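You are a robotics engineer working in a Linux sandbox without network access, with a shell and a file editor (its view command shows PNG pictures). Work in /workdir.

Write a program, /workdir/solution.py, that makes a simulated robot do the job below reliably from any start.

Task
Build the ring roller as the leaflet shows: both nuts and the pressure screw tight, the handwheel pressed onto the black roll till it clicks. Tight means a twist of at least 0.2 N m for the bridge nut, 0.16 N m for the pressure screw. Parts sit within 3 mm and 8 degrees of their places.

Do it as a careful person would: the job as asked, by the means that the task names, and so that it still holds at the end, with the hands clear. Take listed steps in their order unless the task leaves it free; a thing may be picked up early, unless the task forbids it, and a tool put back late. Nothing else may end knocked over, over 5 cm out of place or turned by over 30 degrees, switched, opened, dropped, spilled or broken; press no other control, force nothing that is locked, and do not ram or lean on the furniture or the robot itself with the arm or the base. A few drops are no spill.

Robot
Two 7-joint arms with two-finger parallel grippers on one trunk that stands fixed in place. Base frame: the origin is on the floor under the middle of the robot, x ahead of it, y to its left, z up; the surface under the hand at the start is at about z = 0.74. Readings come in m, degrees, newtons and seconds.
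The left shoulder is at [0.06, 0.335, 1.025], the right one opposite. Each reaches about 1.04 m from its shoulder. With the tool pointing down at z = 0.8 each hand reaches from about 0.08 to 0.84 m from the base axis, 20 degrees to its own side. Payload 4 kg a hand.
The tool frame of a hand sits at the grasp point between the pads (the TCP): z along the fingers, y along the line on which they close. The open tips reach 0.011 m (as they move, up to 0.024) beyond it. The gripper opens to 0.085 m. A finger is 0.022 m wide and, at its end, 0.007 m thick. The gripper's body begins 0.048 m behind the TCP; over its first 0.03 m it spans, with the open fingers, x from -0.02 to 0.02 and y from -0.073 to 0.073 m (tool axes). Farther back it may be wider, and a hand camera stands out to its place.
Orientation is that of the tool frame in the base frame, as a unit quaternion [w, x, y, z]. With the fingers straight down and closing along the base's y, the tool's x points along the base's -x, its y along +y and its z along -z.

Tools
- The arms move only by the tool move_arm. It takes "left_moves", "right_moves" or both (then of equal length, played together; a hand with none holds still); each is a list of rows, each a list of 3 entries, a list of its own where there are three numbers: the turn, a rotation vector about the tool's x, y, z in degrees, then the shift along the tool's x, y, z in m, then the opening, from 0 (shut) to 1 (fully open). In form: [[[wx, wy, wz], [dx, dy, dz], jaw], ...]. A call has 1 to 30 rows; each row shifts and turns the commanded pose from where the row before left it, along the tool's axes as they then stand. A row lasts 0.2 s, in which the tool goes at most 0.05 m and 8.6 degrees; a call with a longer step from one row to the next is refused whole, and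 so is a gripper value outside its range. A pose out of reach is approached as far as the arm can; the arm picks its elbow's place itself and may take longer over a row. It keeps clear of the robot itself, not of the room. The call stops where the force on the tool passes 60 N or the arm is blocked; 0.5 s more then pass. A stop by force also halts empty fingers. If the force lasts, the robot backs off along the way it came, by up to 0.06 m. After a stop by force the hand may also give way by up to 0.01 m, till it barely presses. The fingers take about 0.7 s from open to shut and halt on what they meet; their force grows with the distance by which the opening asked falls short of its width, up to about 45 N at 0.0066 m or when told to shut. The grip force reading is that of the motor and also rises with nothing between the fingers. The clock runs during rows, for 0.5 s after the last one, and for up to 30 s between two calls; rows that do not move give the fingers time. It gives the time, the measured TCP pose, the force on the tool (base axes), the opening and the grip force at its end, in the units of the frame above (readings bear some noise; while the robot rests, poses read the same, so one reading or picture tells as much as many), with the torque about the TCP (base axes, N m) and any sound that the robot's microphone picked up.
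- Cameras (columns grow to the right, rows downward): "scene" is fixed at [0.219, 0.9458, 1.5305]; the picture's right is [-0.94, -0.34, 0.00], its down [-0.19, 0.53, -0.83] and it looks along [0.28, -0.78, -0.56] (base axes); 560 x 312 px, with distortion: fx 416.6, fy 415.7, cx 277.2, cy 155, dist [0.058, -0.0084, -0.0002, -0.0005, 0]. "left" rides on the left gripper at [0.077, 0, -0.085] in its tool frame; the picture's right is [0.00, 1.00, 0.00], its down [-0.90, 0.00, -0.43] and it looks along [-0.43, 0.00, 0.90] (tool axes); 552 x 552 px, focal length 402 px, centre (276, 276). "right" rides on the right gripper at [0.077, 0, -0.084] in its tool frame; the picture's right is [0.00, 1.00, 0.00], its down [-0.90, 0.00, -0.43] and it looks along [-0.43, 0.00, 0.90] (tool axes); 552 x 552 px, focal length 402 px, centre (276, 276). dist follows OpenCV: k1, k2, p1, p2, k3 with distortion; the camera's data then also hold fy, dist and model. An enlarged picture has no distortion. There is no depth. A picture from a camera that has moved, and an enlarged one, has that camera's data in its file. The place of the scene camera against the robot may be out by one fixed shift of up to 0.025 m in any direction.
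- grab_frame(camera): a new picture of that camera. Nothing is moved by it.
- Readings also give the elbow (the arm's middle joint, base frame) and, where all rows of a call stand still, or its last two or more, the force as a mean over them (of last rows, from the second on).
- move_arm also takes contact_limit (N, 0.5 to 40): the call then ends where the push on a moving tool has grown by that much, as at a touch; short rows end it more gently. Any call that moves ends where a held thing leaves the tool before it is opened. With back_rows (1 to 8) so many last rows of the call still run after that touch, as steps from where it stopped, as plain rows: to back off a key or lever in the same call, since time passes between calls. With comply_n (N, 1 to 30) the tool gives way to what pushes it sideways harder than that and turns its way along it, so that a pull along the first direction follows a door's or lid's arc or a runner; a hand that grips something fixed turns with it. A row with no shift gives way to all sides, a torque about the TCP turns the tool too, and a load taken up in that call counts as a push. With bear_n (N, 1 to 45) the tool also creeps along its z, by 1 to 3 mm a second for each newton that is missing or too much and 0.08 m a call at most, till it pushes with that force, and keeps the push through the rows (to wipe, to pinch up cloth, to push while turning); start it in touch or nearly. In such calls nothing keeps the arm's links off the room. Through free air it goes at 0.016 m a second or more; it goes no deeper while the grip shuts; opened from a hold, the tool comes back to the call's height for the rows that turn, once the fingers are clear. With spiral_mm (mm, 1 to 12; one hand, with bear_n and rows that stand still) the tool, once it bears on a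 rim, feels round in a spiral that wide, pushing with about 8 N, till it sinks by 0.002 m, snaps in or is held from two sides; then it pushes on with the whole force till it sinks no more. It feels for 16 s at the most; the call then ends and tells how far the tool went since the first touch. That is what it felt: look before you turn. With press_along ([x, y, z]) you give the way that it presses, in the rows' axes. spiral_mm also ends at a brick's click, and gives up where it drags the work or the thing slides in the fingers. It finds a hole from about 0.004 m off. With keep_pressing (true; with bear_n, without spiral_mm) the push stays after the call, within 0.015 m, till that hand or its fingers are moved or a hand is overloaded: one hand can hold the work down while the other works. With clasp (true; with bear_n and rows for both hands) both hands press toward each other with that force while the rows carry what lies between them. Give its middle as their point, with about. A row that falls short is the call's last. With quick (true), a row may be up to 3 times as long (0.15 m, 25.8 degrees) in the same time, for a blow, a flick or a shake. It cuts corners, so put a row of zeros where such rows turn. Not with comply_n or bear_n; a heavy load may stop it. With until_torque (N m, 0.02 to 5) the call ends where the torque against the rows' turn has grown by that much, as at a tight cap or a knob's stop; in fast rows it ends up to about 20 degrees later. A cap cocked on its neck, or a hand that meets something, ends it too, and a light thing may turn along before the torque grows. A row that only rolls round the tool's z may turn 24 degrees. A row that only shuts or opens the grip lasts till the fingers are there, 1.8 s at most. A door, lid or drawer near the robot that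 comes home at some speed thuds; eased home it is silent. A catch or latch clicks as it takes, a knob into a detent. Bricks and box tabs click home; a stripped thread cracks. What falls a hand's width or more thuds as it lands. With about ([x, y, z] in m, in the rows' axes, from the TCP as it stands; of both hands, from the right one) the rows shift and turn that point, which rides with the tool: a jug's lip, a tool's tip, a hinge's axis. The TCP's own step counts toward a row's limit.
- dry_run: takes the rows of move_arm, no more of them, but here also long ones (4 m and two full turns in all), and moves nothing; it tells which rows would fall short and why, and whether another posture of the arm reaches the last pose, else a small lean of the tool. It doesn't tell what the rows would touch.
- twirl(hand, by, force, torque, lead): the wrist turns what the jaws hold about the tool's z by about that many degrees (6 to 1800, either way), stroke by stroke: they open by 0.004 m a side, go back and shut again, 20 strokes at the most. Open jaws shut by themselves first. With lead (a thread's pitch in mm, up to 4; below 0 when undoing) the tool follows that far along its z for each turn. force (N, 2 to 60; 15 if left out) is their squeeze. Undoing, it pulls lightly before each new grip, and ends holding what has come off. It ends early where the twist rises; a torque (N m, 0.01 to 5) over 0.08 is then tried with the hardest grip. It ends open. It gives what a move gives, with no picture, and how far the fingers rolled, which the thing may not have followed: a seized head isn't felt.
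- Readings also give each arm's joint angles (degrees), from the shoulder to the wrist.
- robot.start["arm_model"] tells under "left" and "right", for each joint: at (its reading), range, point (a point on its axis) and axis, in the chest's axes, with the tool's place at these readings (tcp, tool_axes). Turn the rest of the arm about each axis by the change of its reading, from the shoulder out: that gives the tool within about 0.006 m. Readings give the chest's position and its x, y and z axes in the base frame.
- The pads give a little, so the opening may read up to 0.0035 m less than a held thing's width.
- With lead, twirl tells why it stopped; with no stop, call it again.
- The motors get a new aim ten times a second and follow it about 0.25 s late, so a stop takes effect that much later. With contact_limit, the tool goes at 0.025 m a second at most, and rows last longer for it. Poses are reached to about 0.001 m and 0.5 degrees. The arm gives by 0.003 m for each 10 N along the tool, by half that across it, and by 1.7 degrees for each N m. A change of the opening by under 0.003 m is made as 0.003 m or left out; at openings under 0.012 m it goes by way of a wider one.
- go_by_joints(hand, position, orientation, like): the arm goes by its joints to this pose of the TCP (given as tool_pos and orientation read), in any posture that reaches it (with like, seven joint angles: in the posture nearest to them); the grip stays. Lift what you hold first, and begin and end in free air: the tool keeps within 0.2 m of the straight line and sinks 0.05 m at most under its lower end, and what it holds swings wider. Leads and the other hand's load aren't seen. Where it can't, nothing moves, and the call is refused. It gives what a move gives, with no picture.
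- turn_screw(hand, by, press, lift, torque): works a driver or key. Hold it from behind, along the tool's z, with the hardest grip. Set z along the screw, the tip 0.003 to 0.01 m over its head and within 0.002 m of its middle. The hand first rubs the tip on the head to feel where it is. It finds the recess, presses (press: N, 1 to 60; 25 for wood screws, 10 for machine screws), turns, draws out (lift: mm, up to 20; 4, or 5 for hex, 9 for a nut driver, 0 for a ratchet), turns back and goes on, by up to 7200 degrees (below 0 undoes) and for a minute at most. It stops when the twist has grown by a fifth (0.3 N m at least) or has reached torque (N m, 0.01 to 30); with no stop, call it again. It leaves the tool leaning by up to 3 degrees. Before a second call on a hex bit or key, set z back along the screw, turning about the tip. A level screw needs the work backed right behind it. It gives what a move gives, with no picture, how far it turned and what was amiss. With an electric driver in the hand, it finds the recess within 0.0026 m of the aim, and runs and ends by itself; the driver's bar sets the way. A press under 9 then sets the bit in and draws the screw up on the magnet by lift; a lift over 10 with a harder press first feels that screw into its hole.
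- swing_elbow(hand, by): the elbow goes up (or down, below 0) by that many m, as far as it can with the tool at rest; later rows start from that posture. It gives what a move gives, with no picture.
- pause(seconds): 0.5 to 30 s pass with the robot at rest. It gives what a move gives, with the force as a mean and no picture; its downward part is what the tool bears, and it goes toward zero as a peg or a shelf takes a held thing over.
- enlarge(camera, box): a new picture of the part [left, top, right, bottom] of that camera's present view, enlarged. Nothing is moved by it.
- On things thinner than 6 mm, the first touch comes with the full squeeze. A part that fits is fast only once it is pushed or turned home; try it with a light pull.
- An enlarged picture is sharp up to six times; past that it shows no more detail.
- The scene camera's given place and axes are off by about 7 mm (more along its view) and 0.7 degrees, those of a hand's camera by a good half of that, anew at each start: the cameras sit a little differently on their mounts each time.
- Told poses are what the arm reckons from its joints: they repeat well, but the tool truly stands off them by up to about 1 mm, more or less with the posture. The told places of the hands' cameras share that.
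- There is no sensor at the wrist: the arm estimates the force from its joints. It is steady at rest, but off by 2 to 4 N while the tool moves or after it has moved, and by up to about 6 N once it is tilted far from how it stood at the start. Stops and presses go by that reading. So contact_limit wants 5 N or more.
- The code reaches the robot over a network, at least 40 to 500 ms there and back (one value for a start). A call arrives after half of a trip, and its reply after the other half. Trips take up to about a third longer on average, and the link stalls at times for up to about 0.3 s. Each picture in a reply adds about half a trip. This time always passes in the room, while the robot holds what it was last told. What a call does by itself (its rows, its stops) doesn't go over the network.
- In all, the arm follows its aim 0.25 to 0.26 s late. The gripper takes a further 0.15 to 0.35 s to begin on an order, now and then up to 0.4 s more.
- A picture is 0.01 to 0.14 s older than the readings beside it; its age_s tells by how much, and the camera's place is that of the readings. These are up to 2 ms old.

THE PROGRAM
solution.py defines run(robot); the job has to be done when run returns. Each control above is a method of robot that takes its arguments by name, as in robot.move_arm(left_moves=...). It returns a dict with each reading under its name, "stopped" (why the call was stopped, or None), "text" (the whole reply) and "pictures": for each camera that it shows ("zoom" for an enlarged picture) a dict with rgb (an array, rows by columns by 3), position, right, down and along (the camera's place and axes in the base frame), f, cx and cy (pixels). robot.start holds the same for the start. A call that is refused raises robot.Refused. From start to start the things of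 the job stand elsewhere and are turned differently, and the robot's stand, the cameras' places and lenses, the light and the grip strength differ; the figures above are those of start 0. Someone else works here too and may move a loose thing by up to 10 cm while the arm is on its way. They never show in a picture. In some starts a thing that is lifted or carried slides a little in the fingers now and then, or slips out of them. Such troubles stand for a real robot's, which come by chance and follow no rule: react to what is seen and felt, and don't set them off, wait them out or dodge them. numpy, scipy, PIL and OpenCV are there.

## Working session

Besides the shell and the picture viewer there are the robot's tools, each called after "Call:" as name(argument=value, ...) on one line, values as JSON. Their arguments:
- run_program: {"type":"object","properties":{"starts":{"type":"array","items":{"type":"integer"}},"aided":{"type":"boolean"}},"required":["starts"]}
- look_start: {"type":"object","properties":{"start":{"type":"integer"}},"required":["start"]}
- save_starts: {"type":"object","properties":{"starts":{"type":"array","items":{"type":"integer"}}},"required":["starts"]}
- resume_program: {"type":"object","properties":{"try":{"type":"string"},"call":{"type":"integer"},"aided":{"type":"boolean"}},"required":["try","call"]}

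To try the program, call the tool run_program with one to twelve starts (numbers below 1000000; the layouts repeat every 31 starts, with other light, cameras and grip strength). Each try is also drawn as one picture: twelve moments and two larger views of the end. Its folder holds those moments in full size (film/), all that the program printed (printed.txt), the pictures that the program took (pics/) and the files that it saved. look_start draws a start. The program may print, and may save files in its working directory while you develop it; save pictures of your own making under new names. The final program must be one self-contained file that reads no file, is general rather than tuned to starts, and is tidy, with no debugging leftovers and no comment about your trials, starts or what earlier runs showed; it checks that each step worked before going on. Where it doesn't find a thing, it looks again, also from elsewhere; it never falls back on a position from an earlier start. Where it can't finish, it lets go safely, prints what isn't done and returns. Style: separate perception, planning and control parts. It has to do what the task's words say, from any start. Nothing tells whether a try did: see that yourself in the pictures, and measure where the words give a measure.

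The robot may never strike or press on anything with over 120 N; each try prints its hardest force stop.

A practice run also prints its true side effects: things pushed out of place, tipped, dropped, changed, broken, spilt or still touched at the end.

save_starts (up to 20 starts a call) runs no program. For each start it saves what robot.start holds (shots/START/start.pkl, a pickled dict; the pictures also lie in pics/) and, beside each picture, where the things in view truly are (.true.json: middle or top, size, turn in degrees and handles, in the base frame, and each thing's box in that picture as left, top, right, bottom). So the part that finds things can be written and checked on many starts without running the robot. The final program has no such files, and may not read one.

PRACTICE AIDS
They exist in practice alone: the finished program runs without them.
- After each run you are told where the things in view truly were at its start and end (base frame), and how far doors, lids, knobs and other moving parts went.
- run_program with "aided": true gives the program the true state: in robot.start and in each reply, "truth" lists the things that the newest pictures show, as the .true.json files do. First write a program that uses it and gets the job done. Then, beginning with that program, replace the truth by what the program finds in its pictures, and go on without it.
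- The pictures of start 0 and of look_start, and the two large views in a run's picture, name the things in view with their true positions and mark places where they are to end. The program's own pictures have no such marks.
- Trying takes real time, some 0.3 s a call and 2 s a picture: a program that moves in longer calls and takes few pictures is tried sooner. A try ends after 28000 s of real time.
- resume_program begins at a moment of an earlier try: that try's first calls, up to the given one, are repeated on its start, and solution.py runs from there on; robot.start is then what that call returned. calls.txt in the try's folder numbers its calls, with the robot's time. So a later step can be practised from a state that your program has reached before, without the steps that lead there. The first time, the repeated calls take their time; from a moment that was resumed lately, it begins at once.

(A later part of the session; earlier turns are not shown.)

```bash
cd /workdir && ls dev dev/src runs && wc -l dev/src/*.py dev/*.py
```

```text
dev:
base0.py
build.sh
cal0_left.pkl
cal0_right.pkl
ed.py
fitshape.py
lay.py
lay2.py
lg.sh
lib.py
lib0.py
m.png
m1.png
m2.png
main_res.py
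main_survey.py
main_x.py
mont.py
off.py
shapes0.py
src
t1.py
t10.py
t11.py
t12.py
t13.py
t2.py
t3.py
t4.py
t5.py
t6.py
t7.py
t8.py
t9.py
tail.py
views.py

dev/src:
00_head.py
10_models.py
20_see.py
25_find.py
30_plan.py
40_hand.py
50_job.py

runs:
003_start0
004_start0
005_start0
006_start0
007_start0
008_start0
009_start0
010_start0
011_start0
012_start0
013_start0
014_start14
014_start6
014_start8
014_start9
015_start19
015_start2
015_start5
   217 dev/src/00_head.py
   230 dev/src/10_models.py
   174 dev/src/20_see.py
   292 dev/src/25_find.py
   483 dev/src/30_plan.py
   286 dev/src/40_hand.py
   147 dev/src/50_job.py
    53 dev/base0.py
     8 dev/ed.py
    54 dev/fitshape.py
    10 dev/lay.py
    22 dev/lay2.py
     7 dev/lib.py
    39 dev/lib0.py
    15 dev/main_res.py
     9 dev/main_survey.py
    53 dev/main_x.py
    15 dev/mont.py
     7 dev/off.py
    54 dev/shapes0.py
    10 dev/t1.py
    18 dev/t10.py
    12 dev/t11.py
    20 dev/t12.py
    27 dev/t13.py
    27 dev/t2.py
    25 dev/t3.py
    28 dev/t4.py
    29 dev/t5.py
    31 dev/t6.py
    13 dev/t7.py
    10 dev/t8.py
    24 dev/t9.py
    96 dev/tail.py
    30 dev/views.py
  2575 total
```

```bash
cd /workdir && cat dev/src/00_head.py dev/src/10_models.py
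```

```text
"""Builds the ring roller: bearing blocks, rolls, yoke, bridge, nuts, screw and handwheel.

The file has five parts: geometry, models, perception, planning and control (with the job's
sequence at its end). Lengths are in metres and poses are 4 x 4 matrices in the base frame;
only the drawings of the parts are given in millimetres.
"""
import dataclasses
import functools
import itertools

import cv2
import numpy as np
from scipy.ndimage import maximum_filter1d
from scipy.optimize import least_squares
from scipy.spatial import ConvexHull
from scipy.spatial.distance import cdist
from scipy.spatial.transform import Rotation

# ======================================================================================
# Geometry
# ======================================================================================

MM = 0.001
X, Y, Z = np.eye(3)


def unit(v):
    v = np.asarray(v, float)
    return v / np.maximum(np.linalg.norm(v, axis=-1, keepdims=True), 1e-12)


def pose_of(rotation=np.eye(3), position=(0, 0, 0)):
    pose = np.eye(4)
    pose[:3, :3], pose[:3, 3] = rotation, position
    return pose


def shift(x=0.0, y=0.0, z=0.0):
    return pose_of(position=(x, y, z))


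def rotation_of(vector):
    return cv2.Rodrigues(np.array(vector, float))[0]


def vector_of(rotation):
    return Rotation.from_matrix(rotation[:3, :3]).as_rotvec()


def turn(axis, degrees):
    return pose_of(rotation_of(unit(axis) * np.radians(degrees)))


def small_motion(six):
    """The pose for a rotation vector followed by a shift."""
    return pose_of(rotation_of(six[:3]), six[3:6])


def inverse(pose):
    return pose_of(pose[:3, :3].T, -pose[:3, :3].T @ pose[:3, 3])


def apply(pose, points):
    return np.asarray(points) @ pose[:3, :3].T + pose[:3, 3]


def moved(pose, by):
    """The pose shifted by a vector in base axes."""
    return pose_of(pose[:3, :3], pose[:3, 3] + by)


def distance(a, b):
    return float(np.linalg.norm(a[:3, 3] - b[:3, 3]))


def angle_between(u, v):
    return float(np.degrees(np.arccos(np.clip(unit(u) @ unit(v), -1, 1))))


def angle_apart(a, b):
    return float(np.degrees(np.arccos(np.clip((np.sum(a[:3, :3] * b[:3, :3]) - 1) / 2, -1, 1))))


def swing(u, v):
    """The least rotation that takes direction u to direction v."""
    axis = np.cross(unit(u), unit(v))
    if np.linalg.norm(axis) < 1e-9:
        axis = np.cross(u, X if abs(unit(u)[0]) < 0.9 else Y)
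    return turn(axis, angle_between(u, v))


def blend(a, b, share):
    rotation = a[:3, :3] @ rotation_of(share * vector_of(inverse(a) @ b))
    return pose_of(rotation, a[:3, 3] + share * (b[:3, 3] - a[:3, 3]))


class Solid:
    """A union of convex pieces, each given by its corners."""

    def __init__(self, pieces):
        self.pieces = [np.asarray(piece, float) for piece in pieces]
        self.faces = [self._faces(piece) for piece in self.pieces]
        self.planes = np.vstack(self.faces)
        self.first = np.cumsum([0] + [len(faces) for faces in self.faces[:-1]])
        self.cuts = np.cumsum([len(piece) for piece in self.pieces[:-1]], dtype=int)
        corners = np.vstack(self.pieces)
        self.corners = corners[ConvexHull(corners).vertices]
        self.middle = (corners.min(0) + corners.max(0)) / 2
        self.radius = float(np.linalg.norm(corners - self.middle, axis=1).max())

    @staticmethod
    def _faces(piece):
        planes = ConvexHull(piece).equations
        _, keep = np.unique(np.round(planes, 5) + 0.0, axis=0, return_index=True)
        return planes[keep]

    def gap(self, points):
        """A lower bound of each point's distance from the solid; negative inside."""
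        heights = self.planes[:, :3] @ points.T + self.planes[:, 3:]
        return np.maximum.reduceat(heights, self.first).min(0)

    def hides(self, points, eye, slack=0.12 * MM):
        """Which of the points the solid hides from the eye."""
        start = self.planes[:, :3] @ points.T + (self.planes[:, 3:] + slack)
        end = (self.planes[:, :3] @ eye + self.planes[:, 3] + slack)[:, None]
        crossing = start / np.where(np.abs(start - end) < 1e-12, 1e-12, start - end)
        enter = np.where(start > 0, np.where(end > 0, 2.0, crossing), 0.0)
        leave = np.where((start <= 0) & (end > 0), crossing, 1.0)
        return (np.maximum.reduceat(enter, self.first)
                < np.minimum.reduceat(leave, self.first)).any(0)


def box(x, y, z):
    return np.array(list(itertools.product(x, y, z)), float)


def prism(outline_xz, y):
    return np.array([(x, side, z) for x, z in outline_xz for side in y], float)


def circle(radius, z, count, at=(0, 0)):
    angles = (np.arange(count) + 0.5) * 2 * np.pi / count
    return np.c_[at[0] + radius * np.cos(angles), at[1] + radius * np.sin(angles),
                 np.full(count, float(z))]


def mirrored(pieces, *axes):
    """The pieces together with their mirror images across each of the given axes."""
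    for axis in axes:
        pieces = pieces + [piece * (1 - 2 * np.eye(3)[axis]) for piece in pieces]
    return pieces


class Shape(Solid):
    """A solid with the edges that a camera sees on it, drawn in millimetres.

    flats are convex pieces, drums are turned pieces ((x, y), [(radius, z), ...]) along z,
    and rims are further circles ((x, y), radius, z), such as the mouths of holes.
    """

    def __init__(self, flats=(), drums=(), rims=(), spacing=1.5):
        turned = [np.vstack([circle(r, z, 20, at) for r, z in profile]) for at, profile in drums]
        super().__init__([piece * MM for piece in list(flats) + turned])
        self.spacing = spacing * MM
        rims = list(rims) + [(at, r, z) for at, profile in drums for r, z in profile]
        edges = [self._creases(k) for k in range(len(flats))]
        for at, radius, z in rims:
            points = circle(radius, z, max(12, int(2 * np.pi * radius / spacing)), at)
            edges.append(np.c_[points * MM, unit(np.cross(Z, points - (*at, z)))])
        edges = np.vstack(edges)
        _, keep = np.unique(np.round(edges[:, :3] / (0.1 * MM)) + 0.0, axis=0, return_index=True)
        self.edges = edges[keep]
        self.flanks = np.array([
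            (*at, r0 + share * (r1 - r0), z0 + share * (z1 - z0))
            for at, profile in drums for (r0, z0), (r1, z1) in zip(profile, profile[1:])
            if abs(r1 - r0) < 0.01 for share in self._shares((z1 - z0) * MM)]).reshape(-1, 4) * MM

    def _shares(self, length):
        count = int(round(abs(length) / self.spacing))
        return (np.arange(count) + 0.5) / max(count, 1)

    def _creases(self, index):
        """Points and directions along those edges of a piece that are edges of the whole."""
        piece, faces = self.pieces[index], self.faces[index]
        touches = np.abs(faces[:, :3] @ piece.T + faces[:, 3:]) < 1e-7
        found = [np.zeros((0, 6))]
        ring = circle(0.1 * MM, 0, 24)
        for i, j in itertools.combinations(range(len(faces)), 2):
            ends = piece[touches[i] & touches[j]]
            if len(ends) < 2 or faces[i, :3] @ faces[j, :3] > 0.92:
                continue
            along = unit(ends[-1] - ends[0])
            points = ends[0] + np.outer(self._shares(np.linalg.norm(ends[-1] - ends[0])),
                                        ends[-1] - ends[0])
            around = ring[:, :1] * faces[i, :3] + ring[:, 1:2] * np.cross(along, faces[i, :3])
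            inside = self.gap((points[:, None] + around).reshape(-1, 3)) < 1e-7
            filled = inside.reshape(len(points), len(ring)).sum(1)
            points = points[(np.abs(filled - 12) > 2) & (filled < 23)]
            found.append(np.c_[points, np.tile(along, (len(points), 1))])
        return np.vstack(found)

    def outline(self, eye):
        """Points and directions of the edges and round flanks that are seen from the eye."""
        edges = [self.edges]
        if len(self.flanks):
            towards = eye[:2] - self.flanks[:, :2]
            ratio = self.flanks[:, 2] / np.maximum(np.linalg.norm(towards, axis=1), 1e-9)
            flanks, towards = self.flanks[ratio < 0.9], towards[ratio < 0.9]
            for side in (-1, 1):
                angle = np.arctan2(towards[:, 1], towards[:, 0]) + side * np.arccos(ratio[ratio < 0.9])
                edges.append(np.c_[flanks[:, 0] + flanks[:, 2] * np.cos(angle),
                                   flanks[:, 1] + flanks[:, 2] * np.sin(angle),
                                   flanks[:, 3], np.tile(Z, (len(flanks), 1))])
        edges = np.vstack(edges)
        edges = edges[~self.hides(edges[:, :3], eye)]
        return edges[:, :3], edges[:, 3:]



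# ======================================================================================
# Models: the kit, its bench and the gripper, drawn in millimetres
# ======================================================================================
# The frame's axes serve for the whole bench: x to the robot's right, y away from the robot,
# z up from the board.


def frame_shape():
    cheek = (24, 36)
    quarter = [box((0, 72.2), cheek, (10, 26)),
               box((0, 12.4), cheek, (26, 52)),
               prism([(56.55, 26), (72.2, 26), (72.2, 52), (58.55, 52), (56.55, 49)], cheek),
               prism([(12.4, 26), (31.75, 26), (31.75, 49), (27, 56), (12.4, 56)], cheek),
               prism([(12.4, 56), (27, 56), (27, 104), (14.4, 104), (12.4, 101)], cheek)]
    stud = [(4, 104), (4, 125), (3, 126)]
    return Shape([box((-95, 95), (-58, 58), (2, 10))] + mirrored(quarter, 0, 1),
                 [((20, -30), stud), ((-20, 30), stud)], spacing=2.5)


def block_shape():
    faces = (-9.5, 9.5)
    bed = [(6.35 * np.sin(a), 16 - 6.35 * np.cos(a)) for a in np.radians(np.arange(0, 91, 18))]
    half = [prism([(x0, 0), (x1, 0), (x1, z1), (x0, z0)], faces)
            for (x0, z0), (x1, z1) in zip(bed, bed[1:])]
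    half.append(prism([(6.35, 0), (12, 0), (12, 20), (8.35, 20), (6.35, 17.45)], faces))
    return Shape(mirrored(half, 0) + mirrored([box((12, 15), (6.58, 9.5), (0, 20))], 0, 1),
                 spacing=1.2)


def roll_shape(*end):
    body = [[(17.5, -20), (19, -18.5), (19, -4)], [(17, -4), (17, 4)],
            [(19, 4), (19, 18.5), (17.5, 20)], [(5.3, -42), (6, -41.3), (6, -20)]]
    return Shape(drums=[((0, 0), profile) for profile in body + list(end)], spacing=2)


def yoke_shape():
    leg = box((-12, 12), (23.6, 39.6), (2, 18))
    trim = [box((12, 15), (36.6, 39.6), (4, 28)), box((6.5, 12), (23.6, 39.6), (0, 2))]
    return Shape([box((-12, 12), (-39.6, 39.6), (18, 28))] + mirrored([leg], 1)
                 + mirrored(trim, 0, 1), spacing=2)


def plate_shape():
    corner = np.radians(np.arange(0, 91, 22.5))
    slab = np.array([(25 + 4 * np.cos(a), 37 + 4 * np.sin(a), z) for a in corner for z in (0, 8)])
    holes = [(at, 4.45, z) for at in ((20, -30), (-20, 30)) for z in (0, 8)]
    return Shape([np.vstack(mirrored([slab], 0, 1))], [((0, 0), [(9.4, 8), (9.4, 15.5)])],
                 holes + [((0, 0), 6.3, 16)], spacing=2)


def turned_shape(profiles, rims=(), spacing=1.5):
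    return Shape(drums=[((0, 0), profile) for profile in profiles],
                 rims=[((0, 0), radius, z) for radius, z in rims], spacing=spacing)


UPRIGHT, UPSIDE_DOWN = np.eye(4), turn(X, 180)
ON_SIDE, ON_END = turn(X, 90), turn(Y, 90)


@dataclasses.dataclass(eq=False)
class Kind:
    """A kind of part.

    rests are the ways in which it can lie, berths those in which it may be put down. A turned part is the same all round its z, any
    other after half a turn. Each grip is (closing axis, width, patches), the patches being
    the rectangles on which the pads bear: (range across, range along z).
    """
    name: str
    shape: Shape
    colour: str
    count: int
    rests: tuple
    berths: tuple = (UPRIGHT,)
    turned: bool = False
    grips: tuple = ()


FRAME = Kind("frame", frame_shape(), "green", 1, (UPRIGHT,))
BLOCK = Kind("bearing block", block_shape(), "yellow", 6, (UPRIGHT, ON_SIDE, ON_END, UPSIDE_DOWN),
             berths=(UPRIGHT, ON_SIDE, ON_END),
             grips=((Y, 19, [((-15, 15), (0, 10)), ((-15, -7), (10, 20)), ((7, 15), (10, 20))]),
                    (X, 30, [((-9.5, -6.5), (0, 20)), ((6.5, 9.5), (0, 20))])))
ROLL_GRIPS = ((Y, 38, [((0, 0), (-18, -4)), ((0, 0), (4, 18))]),)
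IDLER = Kind("idler roll", roll_shape([(6, 20), (6, 41.3), (5.3, 42)]), "grey", 2, (ON_END,),
             turned=True, grips=ROLL_GRIPS)
DRIVE = Kind("drive roll", roll_shape([(6, 20), (6, 44)], [(5, 44), (5, 58), (3.3, 60)]), "grey",
             1, (ON_END,), turned=True, grips=ROLL_GRIPS)
YOKE = Kind("yoke", yoke_shape(), "yellow", 1, (UPRIGHT, ON_END, UPSIDE_DOWN), (UPRIGHT, ON_END),
            grips=((X, 24, [((-24, 24), (18, 28))]), (Y, 79.2, [((-12, 12), (4, 28))])))
PLATE = Kind("bridge plate", plate_shape(), "red", 1, (UPRIGHT, UPSIDE_DOWN),
             grips=((X, 58, [((-36, 36), (0, 8))]),))
NUT = Kind("bridge nut", turned_shape([[(8, 0), (8, 10)], [(13.3, 10), (13.3, 21.4), (12.9, 22)]],
                                      [(4.8, 0), (4.8, 22)], spacing=1.2),
           "yellow", 2, (UPRIGHT, ON_END, UPSIDE_DOWN), (UPRIGHT, ON_END), turned=True,
           grips=((Y, 27, [((0, 0), (10, 22))]),))
SCREW = Kind("pressure screw",
             turned_shape([[(4, 0), (4.8, 1), (4.8, 18.5)], [(8, 18.5), (8, 22.5)],
                           [(5, 22.5), (5, 45)], [(16.6, 45), (16.6, 57)]]),
             "grey", 1, (turn(Y, 75), ON_END, UPRIGHT, UPSIDE_DOWN), (turn(Y, 75),), turned=True,
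             grips=((Y, 34, [((0, 0), (45, 57))]),))
WHEEL = Kind("handwheel", turned_shape([[(29, 0), (29, 12)], [(11, 12), (11, 30)]], [(6.3, 30)], 2),
             "red", 1, (ON_END, UPRIGHT), turned=True, grips=((Y, 58, [((0, 0), (0, 12))]),))
STAND = Kind("screw stand", Shape([box((-22, 22), (-22, 22), (0, 26))], rims=[((0, 0), 5.5, 26)],
                                  spacing=2), "grey", 1, (UPRIGHT,))
LOOSE_KINDS = (BLOCK, NUT, YOKE, PLATE, WHEEL, IDLER, DRIVE, SCREW, STAND)


@dataclasses.dataclass(eq=False)
class Seat:
    """A place that takes a part, in the axes of the part that it belongs to.

    The part goes in along the way, and first meets the seat when it is still depth short.
    A part with a pitch is screwed home, to that twist.
    """
    name: str
    kind: Kind
    place: np.ndarray
    depth: float
    host: Kind = FRAME
    way: tuple = (0, 0, -1)
    pitch: float = 0.0
    twist: float = 0.0


def at(x, y, z):
    return shift(x * MM, y * MM, z * MM)


TO_FRONT, TO_BACK = turn(Z, -90) @ ON_END, turn(Z, 90) @ ON_END
ROWS, SIDES = (("back", 30), ("front", -30)), (("left", -44.15), ("right", 44.15))
LEAFLET_STEPS = (
    [Seat(f"{row} {side} block", BLOCK, at(x, y, 26), 27 * MM)
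     for row, y in ROWS for side, x in SIDES]
    + [Seat(f"{side} idler", IDLER, at(x, 0, 41.65) @ TO_FRONT, 23 * MM) for side, x in SIDES]
    + [Seat(f"{row} middle block", BLOCK, at(0, y, 52), 52 * MM) for row, y in ROWS]
    + [Seat("drive roll", DRIVE, at(0, 0, 67.65) @ TO_FRONT, 42 * MM),
       Seat("yoke", YOKE, at(0, 0, 73.6), 31 * MM),
       Seat("bridge plate", PLATE, at(0, 0, 104), 22 * MM)]
    + [Seat(f"{row} nut", NUT, at(-y / 1.5, y, 112), 14 * MM, pitch=1.25, twist=0.2)
       for row, y in ROWS]
    + [Seat("pressure screw", SCREW, at(0, 0, -4), 20 * MM, host=PLATE, pitch=1.5, twist=0.16),
       Seat("handwheel", WHEEL, at(0, -74, 67.65) @ TO_BACK, 16 * MM, way=(0, 1, 0))])
IN_STAND = Seat("stand", SCREW, at(0, 0, 7.5), 18.5 * MM, host=STAND)

TABLE_HEIGHT, TABLE_LEVEL = 0.74, -10 * MM
BOARD_SPAN = np.array([(-430, -186), (430, 131)]) * MM
WORK_SPAN = np.array([(-560, -243), (560, 330)]) * MM
WALLS = np.array([620, 580]) * MM
CRADLES = (195, 275, 355)
BOARD = Solid([box(*BOARD_SPAN.T, (TABLE_LEVEL, 0))])
FITTINGS = Solid([piece * MM for piece in
                  mirrored([box((75, 103), (40, 64), (0, 6))], 0, 1)
                  + [prism([(x, 0), (x + 16 * side, 0), (x + 16 * side, 26), (x + 10 * side, 26),
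                            (x, 15)], (y - 5, y + 5))
                     for x in CRADLES for y in (26, 90) for side in (-1, 1)]
                  + [box((339, 401), (-113, -85), (0, 12))]])
CLOTH_CORNER = Solid([box((-800, -520), (0, 340), (-10, 90)) * MM])
CARD = Shape([apply(turn(X, -30), box((-212.5, 212.5), (0, 3), (2, 305)))], spacing=6)
LEAFLET = Solid([np.vstack([CARD.corners, box((-0.213, 0.213), (0, 0.16), (0, 0.003))])])

PAD_LENGTH, PAD_HALF_WIDTH, FULL_OPENING = 37.5 * MM, 11 * MM, 85 * MM
PALM = Solid([np.vstack([box((-13, 13), (-20, 20), [-48]), box((-13, 13), (-43, 43), (-85, -101))]) * MM])
HAND_BODY = Solid([piece * MM for piece in [
    np.vstack([circle(39, -101, 12), circle(39, -170, 12), circle(47, -310, 12)]),
    box((38, 99), (-14, 14), (-120, -81.5)), box((30, 80), (-45, 45), (-169, -136)),
    box((-53, -30), (-18, 18), (-118, -82))]])
CAMERA_IN_TOOL = at(77, 0, -85) @ turn(Y, -25.5) @ turn(Z, 90)


def tip_reach(width):
    """How far the fingertips reach beyond the tool centre at an opening."""
    return (np.sqrt(57.5 ** 2 - (width / MM / 2 - 5.7) ** 2) - 33) * MM


@functools.cache
def fingers(millimetres):
    """Both fingers with their links, in the tool's axes, at an opening."""
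    half, tip, shut = millimetres / 2, tip_reach(millimetres * MM) / MM, 1 - millimetres / 85

    def link(half_width, *joints):
        return np.array([(x, y + dy, z + dz) for y, z, radius in joints
                         for dy, dz, _ in circle(radius, 0, 8) for x in (-half_width, half_width)])

    knuckle = (half + 7.5, tip - 44.5, 6.3)
    pad = [(0, 0), (7.5, 0), (12.5, 5), (14, 40), (0, 40)]
    return Solid([piece * MM for piece in mirrored([
        np.array([(x, half + y, tip - z) for y, z in pad for x in (-11, 11)]),
        link(14, knuckle, (half + 25.5, tip - 51, 7), (62 - 7 * shut ** 2, 24 * shut - 87, 10)),
        link(19.5, (13.2, -77.5, 6.3), (0.7 * half + 9.2, 0.7 * tip - 54.4, 6.3)),
        link(14, (13.2, -77.5, 6.3), knuckle)], 1)])


@dataclasses.dataclass(eq=False)
class Part:
    kind: Kind
    pose: np.ndarray
    seat: Seat = None


class Bench:
    """What is known of the bench: the frame, the leaflet and the parts that were found."""

    def __init__(self, origin):
        self.origin = origin
        self.leaflet = origin @ shift(0, 0.1, TABLE_LEVEL)
        self.parts = []

    def host(self, seat):
        """The pose of the thing that the seat belongs to."""
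        if seat.host is FRAME:
            return self.origin
        return next((part.pose for part in self.parts if part.kind is seat.host), None)

    def bodies(self, without=()):
        """Everything that stands on the board and the table, as (solid, pose)."""
        return ([(solid, self.origin) for solid in (FRAME.shape, FITTINGS, CLOTH_CORNER)]
                + [(LEAFLET, self.leaflet)]
                + [(part.kind.shape, part.pose) for part in self.parts if part not in without])

    def missing(self):
        return [kind for kind in LOOSE_KINDS
                if sum(part.kind is kind for part in self.parts) < kind.count]

    def floor(self, point):
        """The spot of the board or the table under a point."""
        local = apply(inverse(self.origin), point)
        on_board = ((local[:2] > BOARD_SPAN[0]) & (local[:2] < BOARD_SPAN[1])).all()
        return apply(self.origin, (*local[:2], 0 if on_board else TABLE_LEVEL))
```

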